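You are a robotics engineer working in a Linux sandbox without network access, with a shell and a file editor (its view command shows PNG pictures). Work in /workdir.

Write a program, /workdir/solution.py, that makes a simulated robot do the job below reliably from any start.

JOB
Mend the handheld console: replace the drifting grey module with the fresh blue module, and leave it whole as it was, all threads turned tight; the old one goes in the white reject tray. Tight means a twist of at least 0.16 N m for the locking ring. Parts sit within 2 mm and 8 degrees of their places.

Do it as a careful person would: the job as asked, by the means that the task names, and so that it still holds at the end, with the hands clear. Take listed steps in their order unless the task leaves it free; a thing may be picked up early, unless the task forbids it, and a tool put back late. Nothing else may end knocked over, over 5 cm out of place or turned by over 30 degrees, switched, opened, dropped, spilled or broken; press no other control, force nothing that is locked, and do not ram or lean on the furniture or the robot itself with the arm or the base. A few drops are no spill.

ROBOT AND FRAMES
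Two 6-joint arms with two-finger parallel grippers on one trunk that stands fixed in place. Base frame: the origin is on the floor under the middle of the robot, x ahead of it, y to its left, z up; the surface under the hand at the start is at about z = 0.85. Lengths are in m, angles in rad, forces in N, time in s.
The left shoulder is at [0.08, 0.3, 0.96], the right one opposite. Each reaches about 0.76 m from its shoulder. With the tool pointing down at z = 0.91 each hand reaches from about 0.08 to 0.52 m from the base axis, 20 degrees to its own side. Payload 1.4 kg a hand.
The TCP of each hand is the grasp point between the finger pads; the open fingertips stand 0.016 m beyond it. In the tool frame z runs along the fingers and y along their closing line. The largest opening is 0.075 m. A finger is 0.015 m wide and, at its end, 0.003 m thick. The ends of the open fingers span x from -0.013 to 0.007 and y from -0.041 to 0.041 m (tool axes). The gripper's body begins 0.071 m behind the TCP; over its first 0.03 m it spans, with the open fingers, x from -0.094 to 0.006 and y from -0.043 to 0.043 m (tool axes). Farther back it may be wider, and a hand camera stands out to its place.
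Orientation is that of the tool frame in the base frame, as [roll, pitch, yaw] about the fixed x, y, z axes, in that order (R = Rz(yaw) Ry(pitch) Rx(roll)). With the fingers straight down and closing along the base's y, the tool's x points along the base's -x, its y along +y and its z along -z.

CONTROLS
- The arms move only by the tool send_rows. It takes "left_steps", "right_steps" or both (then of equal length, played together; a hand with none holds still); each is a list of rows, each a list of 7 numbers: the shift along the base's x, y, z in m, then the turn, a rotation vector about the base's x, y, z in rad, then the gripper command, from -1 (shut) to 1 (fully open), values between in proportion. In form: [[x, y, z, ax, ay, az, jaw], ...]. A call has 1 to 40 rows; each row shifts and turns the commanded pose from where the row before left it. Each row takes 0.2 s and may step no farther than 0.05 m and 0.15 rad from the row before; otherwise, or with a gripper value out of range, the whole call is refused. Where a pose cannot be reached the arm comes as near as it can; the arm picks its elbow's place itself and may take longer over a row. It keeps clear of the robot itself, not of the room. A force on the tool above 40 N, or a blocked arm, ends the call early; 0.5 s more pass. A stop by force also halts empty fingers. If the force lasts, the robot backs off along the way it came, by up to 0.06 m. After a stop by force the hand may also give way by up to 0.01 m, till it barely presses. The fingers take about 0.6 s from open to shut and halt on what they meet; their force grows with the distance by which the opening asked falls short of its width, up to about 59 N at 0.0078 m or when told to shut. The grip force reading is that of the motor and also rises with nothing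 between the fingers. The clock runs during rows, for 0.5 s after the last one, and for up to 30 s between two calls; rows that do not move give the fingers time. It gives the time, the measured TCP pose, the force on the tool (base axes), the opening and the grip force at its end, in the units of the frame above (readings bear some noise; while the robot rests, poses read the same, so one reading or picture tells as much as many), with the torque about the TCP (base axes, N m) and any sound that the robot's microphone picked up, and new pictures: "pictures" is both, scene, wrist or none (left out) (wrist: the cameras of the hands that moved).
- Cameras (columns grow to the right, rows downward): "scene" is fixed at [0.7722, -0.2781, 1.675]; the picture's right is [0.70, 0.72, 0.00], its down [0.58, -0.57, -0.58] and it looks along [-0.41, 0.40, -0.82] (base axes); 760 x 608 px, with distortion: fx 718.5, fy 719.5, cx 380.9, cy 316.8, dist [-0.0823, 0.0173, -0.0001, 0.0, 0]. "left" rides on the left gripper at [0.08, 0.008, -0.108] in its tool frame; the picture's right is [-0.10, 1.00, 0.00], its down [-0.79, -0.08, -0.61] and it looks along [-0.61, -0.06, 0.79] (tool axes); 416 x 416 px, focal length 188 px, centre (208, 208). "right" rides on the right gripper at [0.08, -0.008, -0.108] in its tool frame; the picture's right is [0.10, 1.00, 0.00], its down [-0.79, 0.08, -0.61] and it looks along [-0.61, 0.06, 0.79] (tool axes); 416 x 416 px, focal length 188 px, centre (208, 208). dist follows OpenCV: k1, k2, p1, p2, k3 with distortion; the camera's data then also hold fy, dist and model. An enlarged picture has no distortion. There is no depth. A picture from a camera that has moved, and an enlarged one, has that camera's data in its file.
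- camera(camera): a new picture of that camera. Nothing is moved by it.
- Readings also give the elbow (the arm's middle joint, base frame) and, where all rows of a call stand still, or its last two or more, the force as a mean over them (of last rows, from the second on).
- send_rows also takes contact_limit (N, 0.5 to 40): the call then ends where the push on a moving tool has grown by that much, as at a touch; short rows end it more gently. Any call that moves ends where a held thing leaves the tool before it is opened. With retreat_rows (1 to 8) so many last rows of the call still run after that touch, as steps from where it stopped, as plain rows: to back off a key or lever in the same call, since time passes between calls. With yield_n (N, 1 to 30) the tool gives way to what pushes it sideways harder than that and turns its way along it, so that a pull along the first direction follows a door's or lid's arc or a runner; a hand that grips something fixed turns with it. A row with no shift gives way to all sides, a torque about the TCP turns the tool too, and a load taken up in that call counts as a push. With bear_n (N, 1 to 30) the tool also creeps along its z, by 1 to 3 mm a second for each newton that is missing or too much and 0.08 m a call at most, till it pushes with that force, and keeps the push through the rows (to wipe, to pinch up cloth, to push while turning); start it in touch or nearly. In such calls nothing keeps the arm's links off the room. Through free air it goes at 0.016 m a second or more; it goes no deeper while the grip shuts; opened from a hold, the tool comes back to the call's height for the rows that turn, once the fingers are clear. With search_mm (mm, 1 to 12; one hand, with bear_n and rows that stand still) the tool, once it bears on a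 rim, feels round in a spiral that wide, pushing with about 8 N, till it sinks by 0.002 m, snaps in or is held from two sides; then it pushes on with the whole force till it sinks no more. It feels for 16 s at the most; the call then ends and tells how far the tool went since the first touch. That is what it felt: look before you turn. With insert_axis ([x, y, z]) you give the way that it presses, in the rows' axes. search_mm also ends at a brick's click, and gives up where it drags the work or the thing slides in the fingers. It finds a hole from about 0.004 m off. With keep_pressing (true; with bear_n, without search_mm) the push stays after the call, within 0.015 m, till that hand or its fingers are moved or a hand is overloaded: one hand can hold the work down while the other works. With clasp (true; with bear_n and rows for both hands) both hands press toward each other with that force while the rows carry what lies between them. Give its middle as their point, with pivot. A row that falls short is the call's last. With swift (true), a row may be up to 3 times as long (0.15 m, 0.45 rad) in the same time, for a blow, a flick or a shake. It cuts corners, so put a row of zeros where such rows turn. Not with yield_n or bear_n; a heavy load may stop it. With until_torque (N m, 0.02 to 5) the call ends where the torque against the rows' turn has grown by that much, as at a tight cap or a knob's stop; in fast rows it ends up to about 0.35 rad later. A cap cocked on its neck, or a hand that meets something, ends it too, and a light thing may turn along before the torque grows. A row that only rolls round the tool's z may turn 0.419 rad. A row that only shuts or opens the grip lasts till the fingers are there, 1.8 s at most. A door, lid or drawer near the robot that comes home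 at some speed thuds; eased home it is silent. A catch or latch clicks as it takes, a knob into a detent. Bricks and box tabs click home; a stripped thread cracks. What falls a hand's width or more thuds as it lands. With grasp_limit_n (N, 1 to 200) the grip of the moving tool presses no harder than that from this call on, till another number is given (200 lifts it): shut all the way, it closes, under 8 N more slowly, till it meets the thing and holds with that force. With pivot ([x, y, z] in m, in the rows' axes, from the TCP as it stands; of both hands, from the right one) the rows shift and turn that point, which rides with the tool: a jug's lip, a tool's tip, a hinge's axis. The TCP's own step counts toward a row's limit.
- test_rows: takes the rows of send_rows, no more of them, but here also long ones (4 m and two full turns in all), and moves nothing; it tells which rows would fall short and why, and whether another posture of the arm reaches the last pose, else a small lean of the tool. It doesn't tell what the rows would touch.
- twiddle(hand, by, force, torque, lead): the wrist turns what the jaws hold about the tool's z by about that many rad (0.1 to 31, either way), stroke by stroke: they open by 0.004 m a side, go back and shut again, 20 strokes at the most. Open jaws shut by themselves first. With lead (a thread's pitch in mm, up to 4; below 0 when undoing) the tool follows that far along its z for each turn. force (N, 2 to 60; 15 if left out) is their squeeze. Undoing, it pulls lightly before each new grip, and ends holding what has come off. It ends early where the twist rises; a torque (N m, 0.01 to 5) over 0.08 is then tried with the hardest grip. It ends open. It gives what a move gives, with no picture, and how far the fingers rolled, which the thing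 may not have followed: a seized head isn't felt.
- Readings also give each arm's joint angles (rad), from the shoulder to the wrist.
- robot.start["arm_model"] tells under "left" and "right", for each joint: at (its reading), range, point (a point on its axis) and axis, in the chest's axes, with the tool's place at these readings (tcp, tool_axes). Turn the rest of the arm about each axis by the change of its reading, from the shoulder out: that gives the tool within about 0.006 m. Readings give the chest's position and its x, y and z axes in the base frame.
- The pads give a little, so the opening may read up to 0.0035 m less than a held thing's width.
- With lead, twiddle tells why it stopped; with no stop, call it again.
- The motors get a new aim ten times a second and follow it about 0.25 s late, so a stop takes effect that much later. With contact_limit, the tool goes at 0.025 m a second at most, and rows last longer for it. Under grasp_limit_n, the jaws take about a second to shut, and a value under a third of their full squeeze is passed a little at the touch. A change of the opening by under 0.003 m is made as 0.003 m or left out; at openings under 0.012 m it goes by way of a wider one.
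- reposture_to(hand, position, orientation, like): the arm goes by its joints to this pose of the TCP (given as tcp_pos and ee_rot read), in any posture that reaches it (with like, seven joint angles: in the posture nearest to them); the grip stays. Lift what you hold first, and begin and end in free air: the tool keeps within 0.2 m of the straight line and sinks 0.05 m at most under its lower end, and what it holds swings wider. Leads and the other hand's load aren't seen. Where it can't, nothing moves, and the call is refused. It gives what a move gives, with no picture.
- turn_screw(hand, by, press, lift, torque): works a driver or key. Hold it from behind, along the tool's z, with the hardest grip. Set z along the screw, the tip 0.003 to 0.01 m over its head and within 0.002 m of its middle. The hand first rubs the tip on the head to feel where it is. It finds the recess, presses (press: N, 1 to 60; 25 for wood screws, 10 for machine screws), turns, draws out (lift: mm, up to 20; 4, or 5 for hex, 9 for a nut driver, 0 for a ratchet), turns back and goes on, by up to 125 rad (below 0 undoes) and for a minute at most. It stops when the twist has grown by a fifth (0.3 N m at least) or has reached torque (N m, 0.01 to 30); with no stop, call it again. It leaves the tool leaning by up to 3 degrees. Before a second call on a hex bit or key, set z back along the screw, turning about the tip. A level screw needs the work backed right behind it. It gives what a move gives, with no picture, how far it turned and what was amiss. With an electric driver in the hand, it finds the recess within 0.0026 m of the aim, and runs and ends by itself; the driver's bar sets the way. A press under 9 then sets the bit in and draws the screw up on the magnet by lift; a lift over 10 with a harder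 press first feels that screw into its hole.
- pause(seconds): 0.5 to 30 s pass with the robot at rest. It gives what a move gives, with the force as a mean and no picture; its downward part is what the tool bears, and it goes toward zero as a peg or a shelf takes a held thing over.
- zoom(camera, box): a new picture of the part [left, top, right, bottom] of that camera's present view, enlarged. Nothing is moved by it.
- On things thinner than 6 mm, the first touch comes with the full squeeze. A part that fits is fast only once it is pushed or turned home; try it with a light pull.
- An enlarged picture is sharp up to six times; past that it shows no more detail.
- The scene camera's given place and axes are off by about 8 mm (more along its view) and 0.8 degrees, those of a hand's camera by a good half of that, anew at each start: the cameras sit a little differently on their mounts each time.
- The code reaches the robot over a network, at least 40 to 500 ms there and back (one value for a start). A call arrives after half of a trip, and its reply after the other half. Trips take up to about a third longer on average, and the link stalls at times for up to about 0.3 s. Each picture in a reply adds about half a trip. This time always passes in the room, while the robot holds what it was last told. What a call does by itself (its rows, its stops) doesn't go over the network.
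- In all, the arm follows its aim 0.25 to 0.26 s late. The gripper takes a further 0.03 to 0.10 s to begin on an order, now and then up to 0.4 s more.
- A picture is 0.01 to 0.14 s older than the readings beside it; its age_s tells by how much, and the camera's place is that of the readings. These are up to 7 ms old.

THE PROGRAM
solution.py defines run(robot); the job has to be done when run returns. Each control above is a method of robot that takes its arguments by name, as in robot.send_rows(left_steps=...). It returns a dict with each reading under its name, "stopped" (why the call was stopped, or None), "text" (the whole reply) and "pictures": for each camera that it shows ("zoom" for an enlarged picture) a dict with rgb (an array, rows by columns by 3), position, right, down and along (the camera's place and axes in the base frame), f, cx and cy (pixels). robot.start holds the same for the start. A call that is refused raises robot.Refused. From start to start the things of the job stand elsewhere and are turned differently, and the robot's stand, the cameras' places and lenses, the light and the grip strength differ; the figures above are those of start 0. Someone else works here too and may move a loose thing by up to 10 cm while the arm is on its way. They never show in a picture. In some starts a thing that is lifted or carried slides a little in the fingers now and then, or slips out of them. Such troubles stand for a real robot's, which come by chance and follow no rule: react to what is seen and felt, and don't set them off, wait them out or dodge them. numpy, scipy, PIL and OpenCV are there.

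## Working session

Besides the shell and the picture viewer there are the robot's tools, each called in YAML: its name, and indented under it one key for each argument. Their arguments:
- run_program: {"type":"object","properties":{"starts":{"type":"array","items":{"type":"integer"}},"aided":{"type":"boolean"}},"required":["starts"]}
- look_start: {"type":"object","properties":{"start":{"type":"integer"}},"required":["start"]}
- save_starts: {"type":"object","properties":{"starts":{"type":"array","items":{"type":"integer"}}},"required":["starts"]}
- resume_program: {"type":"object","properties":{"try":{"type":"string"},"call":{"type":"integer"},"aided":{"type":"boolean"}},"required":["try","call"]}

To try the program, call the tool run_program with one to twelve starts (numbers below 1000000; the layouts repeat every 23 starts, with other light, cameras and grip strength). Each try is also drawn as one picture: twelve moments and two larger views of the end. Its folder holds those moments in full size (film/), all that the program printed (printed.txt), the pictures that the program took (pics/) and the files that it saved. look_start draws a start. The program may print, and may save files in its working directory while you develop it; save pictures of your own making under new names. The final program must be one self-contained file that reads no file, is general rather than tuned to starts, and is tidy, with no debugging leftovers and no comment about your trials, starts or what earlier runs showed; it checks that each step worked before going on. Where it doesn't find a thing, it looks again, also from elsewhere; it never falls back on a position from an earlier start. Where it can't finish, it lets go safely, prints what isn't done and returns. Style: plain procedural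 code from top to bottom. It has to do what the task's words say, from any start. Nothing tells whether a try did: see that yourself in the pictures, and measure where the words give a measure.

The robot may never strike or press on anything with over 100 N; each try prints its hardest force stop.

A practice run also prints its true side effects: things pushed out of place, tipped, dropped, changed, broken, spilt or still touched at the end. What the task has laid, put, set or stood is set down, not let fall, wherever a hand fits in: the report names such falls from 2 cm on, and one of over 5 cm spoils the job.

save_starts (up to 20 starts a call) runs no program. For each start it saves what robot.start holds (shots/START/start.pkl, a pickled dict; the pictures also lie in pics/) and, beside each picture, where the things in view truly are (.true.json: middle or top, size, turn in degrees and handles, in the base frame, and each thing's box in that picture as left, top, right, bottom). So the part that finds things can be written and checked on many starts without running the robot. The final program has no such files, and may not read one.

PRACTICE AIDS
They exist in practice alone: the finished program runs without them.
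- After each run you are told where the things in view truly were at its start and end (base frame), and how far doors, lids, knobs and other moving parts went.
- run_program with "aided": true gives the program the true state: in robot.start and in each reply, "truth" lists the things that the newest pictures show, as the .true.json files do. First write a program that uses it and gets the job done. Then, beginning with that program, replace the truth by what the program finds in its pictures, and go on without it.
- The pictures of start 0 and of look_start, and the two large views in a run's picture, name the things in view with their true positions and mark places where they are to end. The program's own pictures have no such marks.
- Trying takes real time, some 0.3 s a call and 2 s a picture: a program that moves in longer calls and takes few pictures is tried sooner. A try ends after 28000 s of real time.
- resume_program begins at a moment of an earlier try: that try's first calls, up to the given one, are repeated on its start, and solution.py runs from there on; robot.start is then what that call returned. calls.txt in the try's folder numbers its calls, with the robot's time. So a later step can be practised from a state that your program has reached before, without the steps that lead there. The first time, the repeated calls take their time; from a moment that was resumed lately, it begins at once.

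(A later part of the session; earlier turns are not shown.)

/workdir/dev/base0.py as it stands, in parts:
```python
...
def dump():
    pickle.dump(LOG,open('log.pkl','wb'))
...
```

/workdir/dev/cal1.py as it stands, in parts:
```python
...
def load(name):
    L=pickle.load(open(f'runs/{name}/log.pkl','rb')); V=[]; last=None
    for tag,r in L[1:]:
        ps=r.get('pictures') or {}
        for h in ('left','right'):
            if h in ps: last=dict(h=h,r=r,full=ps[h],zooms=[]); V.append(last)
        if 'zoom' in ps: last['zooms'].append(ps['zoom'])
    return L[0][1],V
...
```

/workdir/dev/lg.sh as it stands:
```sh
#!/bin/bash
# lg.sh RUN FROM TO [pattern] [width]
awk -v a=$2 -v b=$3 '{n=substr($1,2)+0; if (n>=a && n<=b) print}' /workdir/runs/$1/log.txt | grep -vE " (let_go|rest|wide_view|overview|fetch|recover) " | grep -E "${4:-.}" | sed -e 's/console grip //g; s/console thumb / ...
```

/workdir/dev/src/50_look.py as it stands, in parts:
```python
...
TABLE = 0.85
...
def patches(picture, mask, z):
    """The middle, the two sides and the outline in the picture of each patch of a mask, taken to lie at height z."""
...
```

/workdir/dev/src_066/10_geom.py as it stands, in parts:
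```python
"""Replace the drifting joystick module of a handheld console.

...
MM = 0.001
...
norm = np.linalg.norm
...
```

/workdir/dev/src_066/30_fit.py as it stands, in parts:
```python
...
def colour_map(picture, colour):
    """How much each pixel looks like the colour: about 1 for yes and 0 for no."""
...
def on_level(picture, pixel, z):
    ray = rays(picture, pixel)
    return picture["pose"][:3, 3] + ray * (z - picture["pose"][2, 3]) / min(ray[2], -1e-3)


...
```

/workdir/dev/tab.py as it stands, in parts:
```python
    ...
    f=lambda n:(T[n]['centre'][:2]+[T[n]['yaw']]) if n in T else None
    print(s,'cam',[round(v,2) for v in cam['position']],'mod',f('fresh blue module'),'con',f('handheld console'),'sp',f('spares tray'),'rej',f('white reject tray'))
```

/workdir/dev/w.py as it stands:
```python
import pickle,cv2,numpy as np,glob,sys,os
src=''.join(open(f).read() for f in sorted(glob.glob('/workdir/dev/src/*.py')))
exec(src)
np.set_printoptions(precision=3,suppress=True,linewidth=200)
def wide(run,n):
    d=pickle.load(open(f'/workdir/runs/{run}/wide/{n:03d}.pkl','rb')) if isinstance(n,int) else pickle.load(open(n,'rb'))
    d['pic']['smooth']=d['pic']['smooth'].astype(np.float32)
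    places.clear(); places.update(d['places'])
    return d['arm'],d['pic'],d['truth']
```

```bash
cd /workdir; dev/lg.sh 067_start94 118 156 . 210
```

```text
[118 252] hold_console r pads [476.3 -11.5 867.1] w 0.0 F 21.8
[119 255] travel l pads [494.1 110.5 917.9] w 74.9 F 1.2 err (-0.1 2.1 -1.4 | 0.2 0.4 0.3)
[120 255] fit#24 shape15 q=0.95 (493.9 110.2 864.2 | -0.1 0.3 -0.6) d(-0.4 1.8 -0.2 | -0.1 0.3 0.5)
[120 255] look_at_console (493.9 110.2 864.2 | 0.0 0.0 -0.6) cover [478, 427, 860] y-90.0 t0; cap [493, 316, 859] y-90.0 t0; console [470, 20, 873] y-90.0 t0
[121 258] move l pads [491.7 111.3 876.9] w 40.9 F -0.3 err (-2.2 1.0 -2.2 | 0.1 0.3 -0.1)
[122 259] move l pads [492.7 110.7 879.3] w 40.9 F -1.4 err (-1.2 0.4 0.2 | 0.0 0.3 0.1)
[123 260] take_hold l pads [492.6 110.2 879.4] w 17.8 F 0.6
[124 262] >> None heard: pop
[124 262] pull True l pads [492.9 109.8 902.5] w 17.8 F -1.2
[126 266] move r pads [477.3 -8.1 897.2] w 0.0 F 0.2 err (-1.1 -0.8 2.6 | 0.1 0.0 0.1)
[127 271] travel r pads [ 360.5 -318.8 960.2] w 0.0 F 0.7 err (0.5 1.2 0.2 | 0.1 -0.1 0.1)
[128 275] carry l pads [392. 0. 878.4] w 17.8 F 0.1 part (392.1 0.0 863.4 | -0.1 -0.2 -1.0) err (1.9 0.6 1.4 | -0.1 -0.2 0.1)
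[129 275] fit#25 greymodule q=0.73 (392.8 -0.2 863.8 | -0.0 -1.0 -1.2) d(0.7 -0.2 0.4 | 0.0 -0.8 -0.2)
[129 275] see_in_hand True l pads [392. 0. 878.4] w 17.8 F 0.1 part (392.8 -0.2 863.8 | -0.0 -1.0 -1.2) hold (-0.5 0.2 14.6 | -0.1 -19.2 0.3) | blue module [445, 320, 861] y119.0 t0; grey module [382, 2, 872] y
[133 281] rec#26 greymodule q=0.92 (392.4 -1.2 852.4 | -0.4 -0.4 -1.1) d(0.9 0.4 2.4 | -0.4 -0.4 0.2)
[133 281] note_place grey module (392.4 -1.2 852.4 | -0.4 -0.4 -1.1) | blue module [445, 320, 861] y119.0 t0; grey module [381, 0, 861] y-90.0 t0
[133 281] locate grey module True (392.4 -1.2 852.4 | 0.0 0.0 -1.1) | blue module [445, 320, 861] y119.0 t0; grey module [381, 0, 861] y-90.0 t0
[133 281] set_down (390.2 -0.6 850.0 | 0.0 0.0 -1.1)
[133 281] ==== STEP 5 put the grey module in the reject tray | blue module [445, 320, 861] y119.0 t0; cover [478, 427, 860] y-90.0 t0; cap [493, 316, 859] y-90.0 t0; console [470, 20, 873] y-90.0 t0; locking ri
[134 286] travel l pads [360.9 318. 962.2] w 40.9 F 0.5 err (0.9 -1.9 2.1 | -0.1 -0.5 -0.4)
[135 288] travel r pads [ 461.6 -189.6 984.2] w 74.9 F -2.6 err (-0.6 -1.4 -0.7 | -0.1 0.4 0.0)
[136 288] wide_view
[136 288] tray_in None white reject tray [460, -185, 853] y-90.0 t0
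[137 290] travel r pads [ 402.5 -190. 984.7] w 74.9 F -0.3 err (-0.2 -0.5 -0.4 | 0.2 -0.1 -0.4)
[138 290] wide_view
[138 290] tray_in None white reject tray [460, -185, 853] y-90.0 t0
[139 294] travel r pads [ 523.5 -185.5 984. ] w 74.9 F -0.3 err (1.4 1.6 -1.0 | 0.0 -0.1 0.2)
[140 294] wide_view
[140 294] tray_in None white reject tray [460, -185, 853] y-90.0 t0
[141 298] travel r pads [381.5 57. 983. ] w 74.9 F 3.2 err (0.8 0.0 -2.0 | -0.2 0.1 -0.1)
[142 298] wide_view
[142 298] tray_in [0.4752 0.2305 0.855 ] white reject tray [460, -185, 853] y-90.0 t0
[142 298] find_tray [] None
[143 300] travel r pads [368.2 -19.2 985.3] w 74.9 F -2.0 err (-1.3 1.6 0.4 | -0.2 0.2 0.4)
[144 300] wide_view
[144 300] bare_spots 18 (390.3 -59.8 850.0 | 0.0 0.0 -0.6)
[144 300] !! TROUBLE in move_over : no way was found to move the grey module | blue module [445, 320, 861] y119.0 t0; cover [478, 427, 860] y-90.0 t0; cap [493, 316, 859] y-90.0 t0; console [470, 20, 873] y-90.
[147 309] travel r pads [ 359.3 -320. 960.6] w 74.9 F -1.8 err (-0.7 0.0 0.6 | 0.1 -0.1 0.1)
[148 313] travel r pads [357.5 70.3 985. ] w 74.9 F 0.5 err (1.8 0.2 0.1 | -0.1 0.1 -0.4)
[149 313] wide_view
[149 313] tray_in [0.4766 0.2301 0.855 ] white reject tray [460, -185, 853] y-90.0 t0
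[149 313] find_tray [] None
[150 316] travel r pads [370.2 -20.7 986. ] w 74.9 F -2.0 err (-0.4 1.2 1.0 | 0.0 0.1 0.2)
[151 316] wide_view
[151 316] hints blue module [[0.452, 0.302, 0.86]]
[151 316] hints grey module [[0.598, -0.194, 0.86], [0.61, -0.132, 0.86], [0.608, -0.098, 0.86], [0.61, -0.008, 0.86], [0.386, 0.002, 0.86], [0.61, 0.022, 0.86], [0.322, 0.282, 0.86], [0.506, 0.31, 0.86], [0.33
[152 316] rec#27 greymodule q=0.90 (389.5 0.8 851.2 | 0.5 0.0 -1.2) d(3.5 -1.2 1.2 | 0.5 0.0 -1.2)
[152 316] note_place grey module (389.5 0.8 851.2 | 0.5 0.0 -1.2) | blue module [445, 320, 861] y119.0 t0; grey module [381, 0, 861] y-90.0 t0
[152 316] search ['grey module'] None
[153 319] travel r pads [369.3 -21.6 982.8] w 74.9 F 1.5 err (-0.2 -0.8 -2.2 | -0.1 0.3 -0.2)
[154 319] wide_view
[154 319] bare_spots 19 (390.3 -59.8 850.0 | 0.0 0.0 -0.6)
[154 319] !! TROUBLE in move_over : no way was found to move the grey module | blue module [445, 320, 861] y119.0 t0; cover [478, 427, 860] y-90.0 t0; cap [493, 316, 859] y-90.0 t0; console [470, 20, 873] y-90.
[156 326] travel r pads [ 358.5 -320.2 960.5] w 74.9 F -1.8 err (-1.5 -0.3 0.5 | 0.1 -0.1 -0.1)
```

```bash
cd /workdir; python3 - <<'EOF'
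import cv2, numpy as np
fs = ["067_start92/wide/134", "067_start92/wide/352", "067_start92/wide/354", "067_start94/wide/136", "067_start94/wide/138", "067_start94/wide/142"]
ims = [cv2.imread("runs/%s.jpg" % f) for f in fs]
cv2.imwrite("/tmp/p.png", np.vstack([np.hstack(ims[:3]), np.hstack(ims[3:])]))
EOF
```

```text
(no output)
```

View /tmp/p.png

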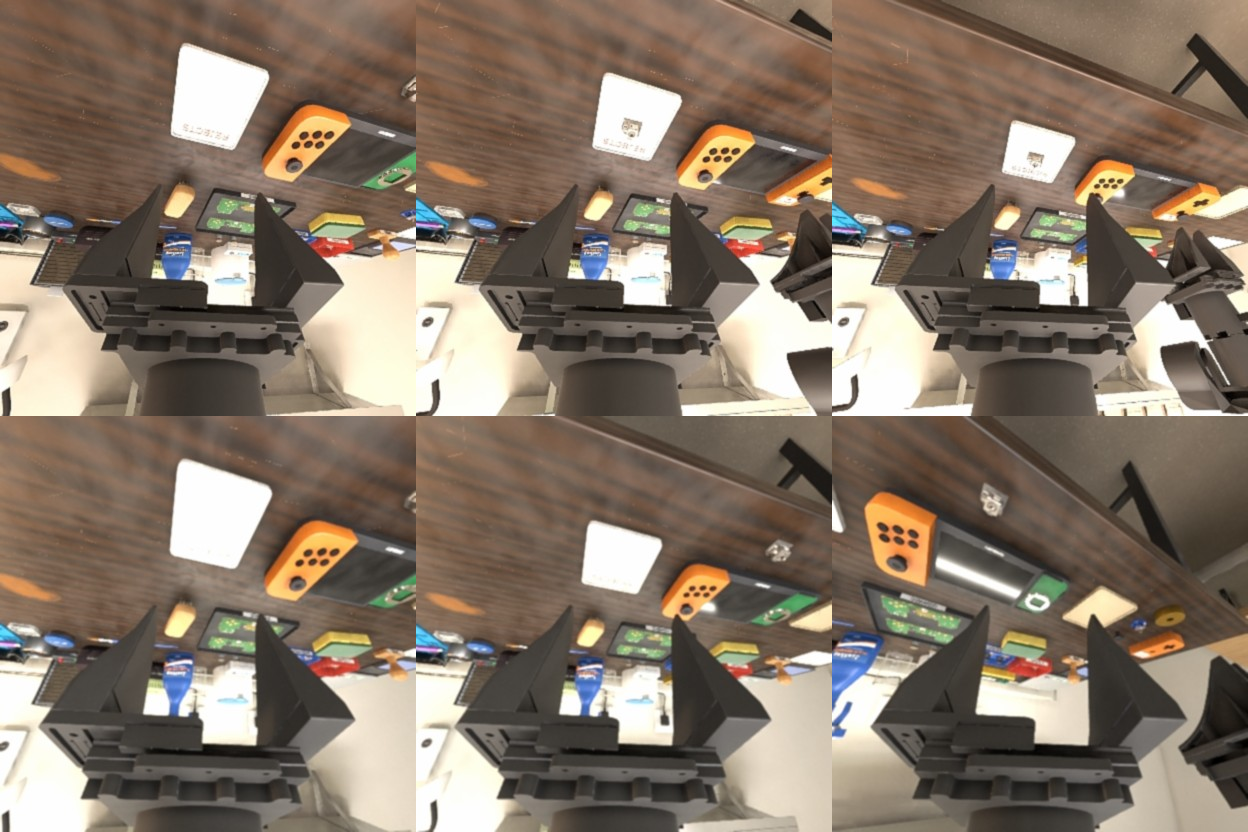

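```bash
cd /workdir; cat > /tmp/t.py <<'EOF'
exec(open("/workdir/dev/w.py").read())
rows = []
for f in sorted(glob.glob("/workdir/runs/0[456]*/wide/*.pkl")):
    if int(f.split("/")[-3][:3]) < 47: continue
    d = pickle.load(open(f, "rb"))
    if d["arm"] is None or not d["truth"] or "console" not in d["places"]: continue
    pic = d["pic"]; pic["smooth"] = pic["smooth"].astype(np.float32)
    T = {t["name"]: t for t in d["truth"] if "centre" in t}
    if "handheld console" in T: off = d["places"]["console"][:2, 3] - np.array(T["handheld console"]["centre"][:2]) - [0.012, 0.091]
    else: off = np.zeros(2)
    red, green, blue = np.moveaxis(pic["smooth"], 2, 0)
    mask = colour_map(pic, "white") > 0.75
    found = set()
    for spot, sides, outline in patches(pic, mask, TABLE + 0.005):
        if not (0.05 < sides[0] and sides[1] < 0.16): continue
        poly = cv2.fillConvexPoly(np.zeros(red.shape, np.uint8), outline, 1)
        inside = cv2.erode(poly, np.ones((5, 5))) > 0
        if inside.sum() < 200: continue
        kind = "other"
        for n in ("white reject tray", "spares tray", "repair ticket"):
            if n in T and norm(spot[:2] - off - T[n]["centre"][:2]) < 0.035: kind = n
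        found.add(kind)
        flat = np.float32([on_level(pic, p + 0.5, TABLE + 0.005)[:2] / MM for p in outline])
        fill = cv2.contourArea(flat) * MM * MM / (sides[0] * sides[1])
        redness = red[inside] / (green[inside] + 1)
        rows.append((kind, f[14:-4], d["arm"]["name"], *sides, inside.sum(), mask[inside].mean(), fill, np.median(blue[inside] / (red[inside] + 1)), np.median(blue[inside]), np.percentile(redness, 99.5) - np.median(redness), *spot[:2]))
pickle.dump(rows, open("/tmp/trays.pkl", "wb"))
for kind in ("white reject tray", "spares tray", "repair ticket", "other"):
    for big in (True, False):
        a = np.array([r[3:] for r in rows if r[0] == kind and (r[5] > 1000) == big], float)
        if len(a):
            print(kind, "big" if big else "small", len(a))
            for name, col in zip("s0 s1 px solid fill b/r blue letter".split(), a.T): print("   %6s" % name, np.percentile(col, [0, 1, 5, 50, 95, 99, 100]))
EOF
time python3 /tmp/t.py
```

```text
white reject tray big 576
       s0 [0.06  0.071 0.09  0.092 0.1   0.111 0.134]
       s1 [0.091 0.094 0.099 0.104 0.11  0.138 0.153]
       px [ 1004.    1033.    1101.25  4732.5  10215.75 10522.5  10649.  ]
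    solid [0.788 0.839 0.903 0.999 1.    1.    1.   ]
     fill [0.624 0.656 0.722 0.978 0.988 0.989 0.991]
      b/r [0.811 0.837 0.863 0.968 1.016 1.069 1.322]
     blue [174.375 186.547 202.344 241.5   254.625 254.75  254.75 ]
   letter [0.013 0.026 0.043 0.137 0.223 0.286 0.495]
white reject tray small 82
       s0 [0.064 0.076 0.085 0.097 0.104 0.106 0.106]
       s1 [0.093 0.094 0.095 0.107 0.116 0.124 0.126]
       px [544.   570.73 606.1  790.   968.9  991.71 999.  ]
    solid [0.784 0.803 0.89  1.    1.    1.    1.   ]
     fill [0.587 0.596 0.754 0.812 0.95  0.969 0.976]
      b/r [0.836 0.877 0.901 0.939 0.995 1.004 1.037]
     blue [186.875 196.241 208.262 234.875 253.75  254.399 254.5  ]
   letter [0.004 0.005 0.009 0.078 0.189 0.231 0.244]
spares tray big 937
       s0 [0.05  0.052 0.063 0.089 0.091 0.094 0.103]
       s1 [0.067 0.08  0.09  0.1   0.103 0.108 0.124]
       px [ 1027.    1136.    1612.6   5093.    8735.2  10826.04 11474.  ]
    solid [0.559 0.769 0.889 0.975 1.    1.    1.   ]
     fill [0.579 0.662 0.747 0.963 0.989 0.991 0.992]
      b/r [0.622 0.639 0.648 0.699 0.791 0.835 0.882]
     blue [127.75  129.545 133.625 153.625 196.9   211.49  221.   ]
   letter [0.008 0.009 0.011 0.028 0.087 0.127 0.624]
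spares tray small 134
       s0 [0.053 0.059 0.066 0.086 0.099 0.104 0.105]
       s1 [0.075 0.077 0.084 0.099 0.112 0.118 0.118]
       px [230.   232.33 253.35 657.5  921.35 971.69 995.  ]
    solid [0.822 0.826 0.857 1.    1.    1.    1.   ]
     fill [0.628 0.644 0.672 0.854 0.964 0.976 0.98 ]
      b/r [0.621 0.638 0.642 0.702 0.855 1.054 1.102]
     blue [129.875 133.842 140.356 171.938 216.006 223.63  234.375]
   letter [0.005 0.007 0.008 0.034 0.404 0.445 0.46 ]
repair ticket big 469
       s0 [0.072 0.073 0.074 0.077 0.081 0.083 0.084]
       s1 [0.116 0.124 0.125 0.128 0.13  0.131 0.133]
       px [1003.   1025.72 1047.4  1269.   2671.8  2814.12 3929.  ]
    solid [0.761 0.808 0.844 0.945 1.    1.    1.   ]
     fill [0.731 0.848 0.907 0.978 0.988 0.99  0.991]
      b/r [0.793 0.804 0.818 0.89  0.995 1.005 1.083]
     blue [159.375 165.55  182.275 217.75  254.1   254.5   254.75 ]
   letter [0.004 0.009 0.013 0.089 0.167 0.185 0.269]
repair ticket small 119
       s0 [0.058 0.059 0.06  0.077 0.083 0.084 0.085]
       s1 [0.072 0.073 0.077 0.103 0.133 0.141 0.145]
       px [212.   213.9  233.7  449.   881.6  978.58 995.  ]
    solid [0.815 0.926 1.    1.    1.    1.    1.   ]
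     fill [0.614 0.635 0.683 0.851 0.983 0.987 0.988]
      b/r [0.835 0.837 0.856 0.908 0.996 1.034 1.042]
     blue [185.625 185.773 192.113 223.25  254.387 254.5   254.875]
   letter [0.002 0.005 0.008 0.018 0.05  0.108 0.125]
other big 300
       s0 [0.05  0.051 0.058 0.089 0.096 0.099 0.136]
       s1 [0.068 0.074 0.077 0.105 0.132 0.144 0.159]
       px [ 1001.    1011.99  1230.65  1976.   10270.95 11120.09 11275.  ]
    solid [0.284 0.365 0.613 0.997 1.    1.    1.   ]
     fill [0.57  0.624 0.663 0.951 0.988 0.991 0.993]
      b/r [0.489 0.514 0.642 0.903 0.996 1.011 1.063]
     blue [115.688 120.782 130.994 219.688 253.875 254.625 254.75 ]
   letter [0.01  0.011 0.013 0.065 0.353 0.622 0.888]
other small 684
       s0 [0.05  0.052 0.054 0.075 0.103 0.114 0.141]
       s1 [0.055 0.059 0.075 0.109 0.151 0.156 0.16 ]
       px [200.   204.   211.   330.   850.85 971.34 994.  ]
    solid [0.286 0.412 0.505 0.965 1.    1.    1.   ]
     fill [0.552 0.575 0.626 0.789 0.967 0.982 0.987]
      b/r [0.516 0.571 0.738 0.953 1.416 1.517 1.685]
     blue [119.656 125.77  129.    162.5   249.463 254.021 254.625]
   letter [0.003 0.006 0.01  0.129 1.094 1.832 2.198]
real	0m34.186s
user	0m19.956s
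sys	0m4.896s
```

```bash
cd /workdir && ls dev dev/src && wc -l dev/src/*.py && cat dev/src/60_handle.py
```

```text
dev:
a1.py
a3.py
a4.py
base0.py
base1.py
build.sh
cal1.py
cal10.py
cal11.py
cal12.py
cal2.pkl
cal2.py
cal3.py
cal4.py
cal5.py
cal6.py
cal7.py
cal8.pkl
cal8.py
cal9.py
chk.sh
drop.py
e1.py
e2.py
e3.py
e4.py
e5.py
e6.py
ed.py
fit.py
fm.py
full.py
kin.py
lab.py
lg.sh
mont.py
mounts.pkl
ortho.py
overlay.py
overlay_v1.py
plot.py
q1.py
q2.py
r1.py
src
src_042
src_048
src_053
src_059
src_061
src_065
src_066
src_v1
tab.py
vis0.py
w.py
x1.py
x10.py
x11.py
x12.py
x13.py
x14.py
x2.py
x2_head.txt
x3.py
x4.py
x5.py
x6.py
x7.py
x8.py
x9.py
xlib.py
y1.py
z1.py
z2.py
z3.py
z4.py

dev/src:
10_geom.py
20_solids.py
25_parts.py
30_fit.py
40_arm.py
50_look.py
60_handle.py
70_parts.py
80_run.py
   83 dev/src/10_geom.py
   38 dev/src/20_solids.py
   55 dev/src/25_parts.py
  228 dev/src/30_fit.py
  230 dev/src/40_arm.py
  276 dev/src/50_look.py
  464 dev/src/60_handle.py
  210 dev/src/70_parts.py
   64 dev/src/80_run.py
 1648 total
# ---------------------------------------------------------------- finding loose things

LIKENESS = {   # each part's colour, the width of a view that shows it whole, and the size of its patches of colour
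    CAP: ("spot", 0.05, 0.002), COVER: ("orange", 0.14, 0.025), RING: ("gold", 0.08, 0.012),
    OLD: ("spot", 0.05, 0.002), NEW: ("blue", 0.05, 0.005),
}
ROUND = (CAP, RING)
CAP_ON_SIDE = (66, 90)   # its tilt when it lies on stem and rim, or on the rim alone
TILTS = {CAP: (25, 45, 66), COVER: (22, 42), RING: (22, 42), OLD: (25, 45, 70, 100), NEW: (25, 45, 70, 100)}
GRID = 0.002
CONSOLE_MIDDLE = frame([-0.012, -0.091, 0])
BESIDE = {CAP: (0.02, 0.3), COVER: (0, 0.41), RING: (-0.06, 0.31)}   # from the console's middle
ROOM = {CAP: (0.06, 0.08), COVER: (0.124, 0.1), RING: (0.07, 0.09), OLD: (0.06, 0.08), NEW: (0.06, 0.08)}


def seat(name):
    return places["console"] @ SEATS[name]


def middle(name, pose):
    return apply(pose, np.array(GRIPS[name][0]) * MM * [1, 1, 0.7])


def centred(name, pose):
    """The pose of a part whose middle is over this pose."""
    return pose @ frame(-middle(name, np.eye(4)) * [1, 1, 0])


def lowest(name, pose):
    return min(piece["points"][:, 2].min() for piece in placed(pose, SHAPES[name]))


def tipped(pose):
    return tilt_of(pose) > 10 * DEG


def resting(name, pose):
    """Whether a part stands on the table or in a tray, or is the cap lying there on its side."""
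    lies = name == CAP and any(abs(tilt_of(pose) / DEG - tilt) < 4 for tilt in CAP_ON_SIDE)
    return (lies or not tipped(pose)) and lowest(name, pose) < TABLE + 0.009


def known_solids(but):
    """The console and the loose parts whose places are known."""
    loose = set(places) & set(SHAPES) - seated - lost - {but}
    return (placed(places["console"], BODY + console_shape())
            + [piece for name in sorted(loose) for piece in placed(places[name], SHAPES[name])])


def match(arm, name, guesses, span, others=()):
    """Look closely for a part at these rough poses. Gives the best pose and the share of outline that matches."""
    picture = close_up(arm, middle(name, guesses[0]), LIKENESS[name][1] + span)
    firm = all(resting(name, guess) for guess in guesses)
    spread = [0.005, 0.005, 0.002, 0.02, 0.02, 0.1] if firm else [0.005] * 3 + [0.2] * 3
    return recognise(picture, SHAPES[name], guesses, spread, [*fingers(arm), *others], span)


def note_place(name, pose):
    places[name] = pose if tipped(pose) else upright(pose)
    lost.discard(name)
    fallen.discard(name)
    if tipped(pose) or not resting(name, pose):
        fallen.add(name)


def locate(arm, name):
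    """Check that a loose part is about where it should be, and correct its place."""
    others = known_solids(name)
    pose, quality = match(arm, name, [places[name]], 0.015, others)
    if quality < 0.8:
        rival, score = match(arm, name, resting_poses(name, middle(name, places[name])), 0.02, others)
        if score > max(quality + 0.15, 0.8):
            note_place(name, rival)
            raise Trouble(f"the {name} did not lie as expected")
    if quality < 0.6:
        lost.add(name)
        raise Trouble(f"the {name} was not where it should be")
    note_place(name, pose)


def table_map(arm, picture):
    """A grid of points on the table beside the console, and which of them are seen to be bare."""
    xs, ys = np.meshgrid(np.arange(-0.13, 0.13, GRID), np.arange(-0.25, 0.5, GRID), indexing="ij")
    points = apply(upright(places["console"] @ CONSOLE_MIDDLE, TABLE), np.stack([xs, ys, 0 * xs], -1))
    pixels = project(picture, points).astype(np.float32) - 0.5
    seen = ((pixels > 2) & (pixels < [picture["smooth"].shape[1] - 2, project(picture, pads(arm))[1] - 8])).all(2)
    seen &= (np.abs(xs) > 0.052) | (np.abs(ys) > 0.12)
    for name in set(places) & set(SHAPES) - seated - lost:
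        seen &= norm(points - places[name][:3, 3], axis=2) > min(LIKENESS[name][1] / 3, 0.025)
    if not seen.any():
        raise Trouble("no bare table was seen")
    top = np.log(cv2.GaussianBlur(cv2.remap(picture["smooth"], pixels, None, cv2.INTER_LINEAR), (0, 0), 1) + 20)
    change = top - np.median(top[seen], axis=0)
    light = change.mean(2)
    return points, seen & (np.abs(light) < 0.55) & (norm(change - light[..., None], axis=2) < 0.15)


def bare_spots(arm, name):
    """Poses on the table at which this hand can lay a part, the best first. Modules go before the console, midway
    between the arms, and the other parts beside it."""
    centre = places["console"] @ CONSOLE_MIDDLE
    wishes = [apply(centre, [*BESIDE[name], 0])] if name in BESIDE else []
    for wish in wishes + [apply(centre, [-0.09, 0, 0]) * [1, 0, 1], apply(centre, [-0.05, 0.25, 0])]:
        points, bare = table_map(arm, survey(arm, wish))
        sizes = [tuple(int((side + extra) / GRID) | 1 for side in ROOM[name][::-1]) for extra in (0, 0.05)]
        near, far = (cv2.boxFilter(np.float32(bare), -1, size, borderType=cv2.BORDER_CONSTANT)[::5, ::5]
                     for size in sizes)
        points, far = points[::5, ::5][near > 0.985], far[near > 0.985]
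        poses = [centred(name, frame(point, centre[:3, :3]))
                 for point in points[np.argsort(norm((points - wish)[:, :2], axis=1) - 0.15 * far)]]
        poses = [pose for pose in poses[:150] if any(can_hold(arm, hold, [pose], 1.0) for hold in holds(name)[:2])]
        if poses:
            return poses
    raise Trouble(f"no room was found for the {name}")


def hints(picture, name):
    """Spots where the picture shows something of a part's colour that is not known to be something else."""
    colour, _, blur = LIKENESS[name]
    xs, ys = np.meshgrid(np.arange(0.22, 0.64, GRID), np.arange(-0.55, 0.66, GRID))
    points = np.stack([xs, ys, 0 * xs + TABLE + 0.01], -1)
    pixels = project(picture, points).astype(np.float32) - 0.5
    likeness = cv2.remap(colour_map(picture, colour), pixels, None, cv2.INTER_LINEAR)
    likeness = cv2.GaussianBlur(likeness, (0, 0), blur / GRID)
    peaks = (likeness >= cv2.dilate(likeness, np.ones((15, 15)))) & (likeness > 0.28) & (xs < 0.62)
    free = first_hit(picture, pixels[peaks], [] if name in fallen else known_solids(name))[0] < 0
    blue = hints(picture, NEW) if colour == "spot" else []
    return [spot for spot in points[peaks][free] if all(norm(spot - patch) > 0.022 for patch in blue)]


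def resting_poses(name, spot):
    """The poses in which a part may rest on the table at this spot."""
    ways = range(0, 360, 12)
    angles = [*product([0] if name in ROUND else ways, [0]), *product(ways, CAP_ON_SIDE if name == CAP else [])]
    poses = [frame(spot, euler(way, tilt)) @ frame(-middle(name, np.eye(4))) for way, tilt in angles]
    return [above(pose, TABLE - lowest(name, pose)) for pose in poses]


def leaning_poses(name, spot, picture):
    """The poses of a part seen at this spot that may lean on something or lie on it."""
    turns = [euler(way, tilt, spin) for tilt in (0, *TILTS[name]) for way in range(0, 360, 12)
             for spin in ([0] if name in ROUND or tilt == 0 else range(0, 360, 90))]
    return [frame(on_level(picture, project(picture, spot), TABLE + z), turn) @ frame(-middle(name, np.eye(4)))
            for z in (0.011, 0.027, 0.043) for turn in turns]


def sightings(name):
    """Close looks at what might be a part, first where it was last seen and then all over the table. Unlikely
    places and poses count for less."""
    last = middle(name, places.get(name, places["console"]))
    first = [last] if name in places else sorted(hints(overview(), name), key=lambda spot: norm(spot - last))[:2]
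    for arm, picture in surveys(first):
        if name in fallen and norm(last - seat(name)[:3, 3]) < 0.06:
            yield match(arm, name, [seat(name)], 0.01)
        found = sorted(hints(picture, name), key=lambda spot: norm(spot - last))[:6]
        near = [spot for spot in found if name not in places or norm((spot - last)[:2]) < 0.15]
        for number, spot in enumerate(found):
            pose, quality = match(arm, name, resting_poses(name, spot), 0.025)
            yield pose, quality - 0.2 * (number >= len(near))
        for spot in [*near[:4], last] if name in fallen else []:
            pose, quality = match(arm, name, leaning_poses(name, spot, picture), 0.025)
            yield pose, quality - 0.1


def search(name):
    """Find a loose part: take the first clear sighting, or else the best of them all."""
    best, bar = None, 0.6
    for pose, quality in sightings(name):
        if quality > bar:
            best, bar = pose, quality
        if quality > 0.8:
            break
    if best is None:
        fallen.add(name)
        raise Trouble(f"the {name} was not found")
    note_place(name, best)
    step = gap(seat(name), places[name])
    if norm(step[:3]) < 0.008 and not tipped(best) and (name in ROUND or abs(step[5]) < 0.1):
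        seated.add(name)


def tray_in(picture):
    """The middle of the white tray with the red lettering, or None."""
    red, green, blue = np.moveaxis(picture["smooth"], 2, 0)
    trays = []
    for spot, sides, outline in patches(picture, colour_map(picture, "white") > 0.75, TABLE + 0.005):
        inside = cv2.erode(cv2.fillConvexPoly(np.zeros(red.shape, np.uint8), outline, 1), np.ones((5, 5))) > 0
        if 0.075 < sides[0] and sides[1] < 0.125 and inside.sum() > 1000:
            redness = red[inside] / (green[inside] + 1)
            if np.percentile(redness, 99.5) > np.median(redness) + 0.05:
                trays.append((np.median(blue[inside] / (red[inside] + 1)), spot))
    return max(trays, key=lambda tray: tray[0])[1] if trays else None


def find_tray():
    right = arms["right"]
    first = places.get("tray", places["console"] @ frame([0, -0.29, 0]))[:3, 3]
    for point in [first, first - [0.06, 0, 0], first + [0.06, 0, 0], *(p for p in LOOKOUTS if p[1] < 0.1)]:
        spot = tray_in(survey(right, point))
        if spot is not None:
            places["tray"] = frame([*spot[:2], TABLE + 0.004])
            return
    raise Trouble("the reject tray was not found")


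# ---------------------------------------------------------------- picking up and setting down

HOVER = 0.04
CARRY = TABLE + 0.044
GRIPS = {   # where the pads go on each part (mm), the least and the most that it reads across (mm), the squeeze (N)
    CAP: ((0, 0, 15.5), 6, 21, 20),
    COVER: ((-12, 0, 14), 50, 56, 200),
    RING: ((0, 0, 13), 39, 47, 200),
    OLD: ((0, 0, 15), 12, 24, 200),
    NEW: ((0, 0, 15), 12, 24, 200),
}
YAWS = {name: (0, 180) if name == COVER else (0, 180, 90, -90) for name in SHAPES}   # the sides it can be held by
TURNS = (0, -30, 30, -60, 60, -85, 85)


def holds(name, yaws=(0,), leans=(14, 20, 26)):
    """The tool's poses in a part's axes at which it can be held, the most upright first."""
    return [hand_at((np.array(GRIPS[name][0]) + [along, 0, 0]) * MM, hand_turn(yaw * DEG, lean * DEG))
            for along in ((0, -25, 25) if name == COVER and len(yaws) > 1 else (0,))
            for lean in leans for yaw in yaws]


def hover(pose):
    """The tool's pose from which the open fingers go down to this one."""
    way = UP - pose[2, 1] * pose[:3, 1]
    return shifted(pose, HOVER * way / norm(way))


def can_hold(arm, hold, poses, bend, margin=0.045):
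    return (all(apply(pose @ hold, HAND)[:, 2].min() > TABLE + 0.033 for pose in poses)
            and all(joints_for(arm, hand, margin, bend) is not None
                    for pose in poses for hand in (pose @ hold, hover(pose @ hold))))


def choose(options, what):
    for option in options:
        return option
    raise Trouble(f"no way was found to {what}")


def clearance(name):
    return GRIPS[name][2] * MM + 0.017


def fingertips(pose, opening):
    one = FINGERTIP + [0, opening / 2, 0]
    return apply(pose, one), apply(pose, one * [1, -1, 1])


def opening_at(name, pose, floor=TABLE):
    """The widest opening, or 0 for none, at which the fingers fit down round a loose part with the tool at pose."""
    others = known_solids(name) + snags
    for opening in clearance(name) - np.array([0, 0.006, 0.011]):
        tips = np.vstack(fingertips(pose, opening))
        gaps = [(tips @ piece["planes"][:, :3].T + piece["planes"][:, 3]).max(1).min() for piece in others]
        if min(gaps) > 0.003 and tips[:, 2].min() > floor:
            return opening
    return 0


def gripping(arm, name):
    return GRIPS[name][1] * MM < arm["width"] < GRIPS[name][2] * MM


def see_in_hand(arm):
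    """Measure how the part lies between the fingers."""
    name, guess = arm["holds"], carried(arm)
    if not gripping(arm, name):
        raise Trouble(f"the {name} is not in the fingers")
    shape = SHAPES[name]
    if name == CAP:   # rubber, so the grip squashes it
        shape = [hull("dark", piece["points"] / MM * [1, min(1, arm["width"] / 0.018), 1]) for piece in shape]
    picture = close_up(arm, middle(name, guess), LIKENESS[name][1])
    spread = [0.002] * 3 + [0.05] * 3
    pose, quality = fit(picture, shape, guess, spread, fingers(arm))
    if quality < 0.65 and not (name == CAP and name in fallen):   # a fallen cap is seen end on, and shows no tilt
        across, centre = tool(arm)[:3, 1], middle(name, guess)
        guesses = [frame(centre + UP * z, across * tip * DEG) @ shifted(guess, -centre)
                   for z in (0, -0.005) for tip in range(-24, 25, 8)]
        pose, quality = max((pose, quality), recognise(picture, shape, guesses, spread, fingers(arm), 0.008),
                            key=lambda result: result[1])
    if quality > 0.5:
        arm["load"] = inv(tool(arm)) @ pose
    return quality > 0.5


def lower(arm, pose, opening):
    """Bring the open fingers down to a pose, and correct them while they are off it and touch nothing."""
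    move(arm, pose, pace=0.008, opening=opening)
    for _ in range(3):
        if norm(gap(pose, tool(arm))[:3]) > 0.0027 and arm["push"] < 4.5:
            move(arm, pose, pace=0.002)


def take_hold(arm, name, hold, opening):
    """Lower the open fingers round a part and shut them."""
    pose = places[name] @ hold
    lower(arm, pose, opening)
    if gap(pose, tool(arm))[2] > 0.0045:
        if name not in seated:
            snags.extend(hull("mask", tips / MM + np.eye(3)[np.arange(9) % 3]) for tips in fingertips(pose, opening))
        raise Trouble(f"the fingers met something beside the {name}")
    arm["holds"], arm["load"] = name, inv(hold)
    set_fingers(arm, 0, grasp_limit_n=GRIPS[name][3])
    if not gripping(arm, name):
        raise Trouble(f"the fingers did not shut on the {name}")
    snags.clear()


def let_go(arm, opening=WIDEST):
    """Open the fingers where they are and take them up."""
    arm["holds"] = None
    set_fingers(arm, opening)
    if pads(arm)[2] < CLEAR - 0.02:
        steer(arm, [raised(arm, arm["joints"], 0.03)], 0.008)
        settle(arm)


def pick_up(arm, name, hold):
    make_room(arm, places[name][:3, 3])
    travel(arm, hover(places[name] @ hold), opening=WIDEST)
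    locate(arm, name)
    opening = opening_at(name, places[name] @ hold) or clearance(name) - 0.011
    set_fingers(arm, opening)
    take_hold(arm, name, hold, opening)
    if name not in fallen:
        spots[name] = [places[name], *spots.get(name, [])]
    move(arm, above(tool(arm), 0.015), pace=0.008)
    see_in_hand(arm)


def carry(arm, pose):
    """Take the held part to a pose, low above whatever stands on the table."""
    if norm(pose[:2, 3] - places["console"][:2, 3]) > 0.02:
        make_room(arm, pose[:3, 3])
    goal, step = reach(arm, pose @ inv(arm["load"])), gap(carried(arm), pose)
    stops = [raised(arm, joints, CARRY - lowest(arm["holds"], at))
             for joints, at in ((arm["joints"], carried(arm)), (goal, pose))]
    steer(arm, (stops if norm(step[:2]) > 0.01 or norm(step[3:]) > 0.2 else []) + [goal], 0.025)
    settle(arm)


def set_down(arm, pose):
    name = arm["holds"]
    carry(arm, above(pose, 0.012))
    see_in_hand(arm)
    lead(arm, above(pose, 0.006) @ inv(arm["load"]), above(pose, -0.004) @ inv(arm["load"]))
    if carried(arm)[2, 3] > pose[2, 3] + 0.007:
        raise Trouble(f"something was in the way of the {name}")
    places[name] = carried(arm)
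    if tilt_of(pose) < 40 * DEG:
        places[name] = upright(carried(arm), lowest(name, pose))
        fallen.discard(name)
    let_go(arm, opening_at(name, tool(arm)) or clearance(name) - 0.011)
    try:
        locate(arm, name)
    except Trouble:
        fallen.add(name)
        raise


def lay_aside(arm):
    """Set the held part down on the best spot in reach, or else just below the hand. If that spot is taken, the
    next try uses another."""
    name, options = arm["holds"], spots.get(arm["holds"], [])
    poses = (spot @ frame(turn=UP * turn * DEG) for spot in options[:40] for turn in range(0, 360, 45))
    best = next((pose for pose in poses if can_hold(arm, inv(arm["load"]), [pose], 0.55)),
                above(carried(arm), TABLE - lowest(name, carried(arm))))
    options.sort(key=lambda spot: norm(spot[:2, 3] - best[:2, 3]) < 0.05)
    set_down(arm, best)


def hold_for(arm, name, start, goal, yaws=(0,), bends=(1.0, 0.55)):
    """The hold in which this hand can take a loose part from one pose to another, or None."""
    return next((hold for bend in bends for hold in holds(name, yaws)
                 if opening_at(name, start @ hold) and can_hold(arm, hold, [start, goal], bend)), None)


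def ways_to_turn(name, taker, goal, sites):
    """The hand, hold and new pose by which a part can be laid so that the taker can bring it to the goal."""
    for site in sites:
        for turn in TURNS:
            pose = frame(site[:3, 3], UP * (yaw_of(goal) + turn * DEG))
            if hold_for(taker, name, pose, goal) is not None:
                for arm in (taker, other(taker)):
                    hold = hold_for(arm, name, places[name], pose, YAWS[name])
                    if hold is not None and opening_at(name, pose @ hold):
                        yield arm, hold, pose


def ways_to_tilt(name, start, sites, tilts, rise):
    """The hand, hold and new pose by which a part that has tipped over can be laid at one of these tilts. The
    fingers take it higher than usual by rise."""
    own = euler(np.arctan2(start[1, 2], start[0, 2]) / DEG, tilt_of(start) / DEG).T @ start[:3, :3]
    leans = sorted(range(-180, 180, 5), key=lambda lean: abs(lean - 14))
    options = [(arm, shifted(hold, start[2, :3] * rise)) for arm in arms.values()
               for hold in holds(name, YAWS[name], leans)]
    options = [(arm, hold) for arm, hold in options
               if can_hold(arm, hold, [start], 0.55, 0.1) and opening_at(name, start @ hold, lowest(name, start))]
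    for tilt, site, way in product(tilts, sites, (90, -90, 45, -45, 135, -135, 0, 180)):
        pose = frame(site[:3, 3], euler(way, tilt) @ own)
        pose = above(pose, TABLE - lowest(name, pose))
        for arm, hold in options:
            if can_hold(arm, hold, [pose], 0.55, 0.1) and opening_at(name, pose @ hold):
                yield arm, hold, pose
                break


def ways_to_right(name, sites):
    """The ways to stand a part up, and then those to lay it so that it can be stood up from there."""
    start = places[name]
    steady, between = ([0], CAP_ON_SIDE[:1]) if name == CAP else ([0, 12, 24, 36], [tilt_of(start) / DEG])
    for rise in (0, 0.003, 0.006):
        yield from ways_to_tilt(name, start, sites, steady, rise)
        for way in ways_to_tilt(name, start, sites, between if tilt_of(start) > 1 else [], rise):
            if any(ways_to_tilt(name, way[2], sites, steady, rise)):
                yield way


def move_over(name, taker, goal):
    """Turn a part where it lies, or else lay it on a bare spot."""
    way = next(ways_to_turn(name, taker, goal, [] if name in fallen else [places[name]]), None)
    if way is None:
        spots[name] = bare_spots(taker, name)
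        way = next(ways_to_right(name, spots[name][:21:7]) if tipped(places[name])
                   else ways_to_turn(name, taker, goal, spots[name][::7]), None)
    if way is None:
        snags.clear()
        lost.add(name)
        raise Trouble(f"no way was found to move the {name}")
    pick_up(way[0], name, way[1])
    set_down(way[0], way[2])


def fetch(arm, name, goal):
    """Get a loose part into this hand, in a hold in which it can be brought to the goal."""
    if arm["holds"] and joints_for(arm, above(goal, 0.03) @ inv(arm["load"]), 0.03, 0.3) is not None:
        return
    for hand in arms.values():
        if hand["holds"]:
            lay_aside(hand)
    for _ in range(4):
        if name in lost:
            search(name)
        if name in seated:
            raise Trouble(f"the {name} has fallen into its place")
        poses = [places[name]]
        if name in ROUND:
            poses = [frame(places[name][:3, 3], UP * (yaw_of(goal) + turn * DEG)) for turn in TURNS]
        for bend in () if tipped(places[name]) else (1.0, 0.55):
            for pose in poses:
                hold = hold_for(arm, name, pose, goal, bends=[bend])
                if hold is not None:
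                    places[name] = pose
                    return pick_up(arm, name, hold)
        move_over(name, arm, goal)
    raise Trouble(f"the {name} could not be taken")
```

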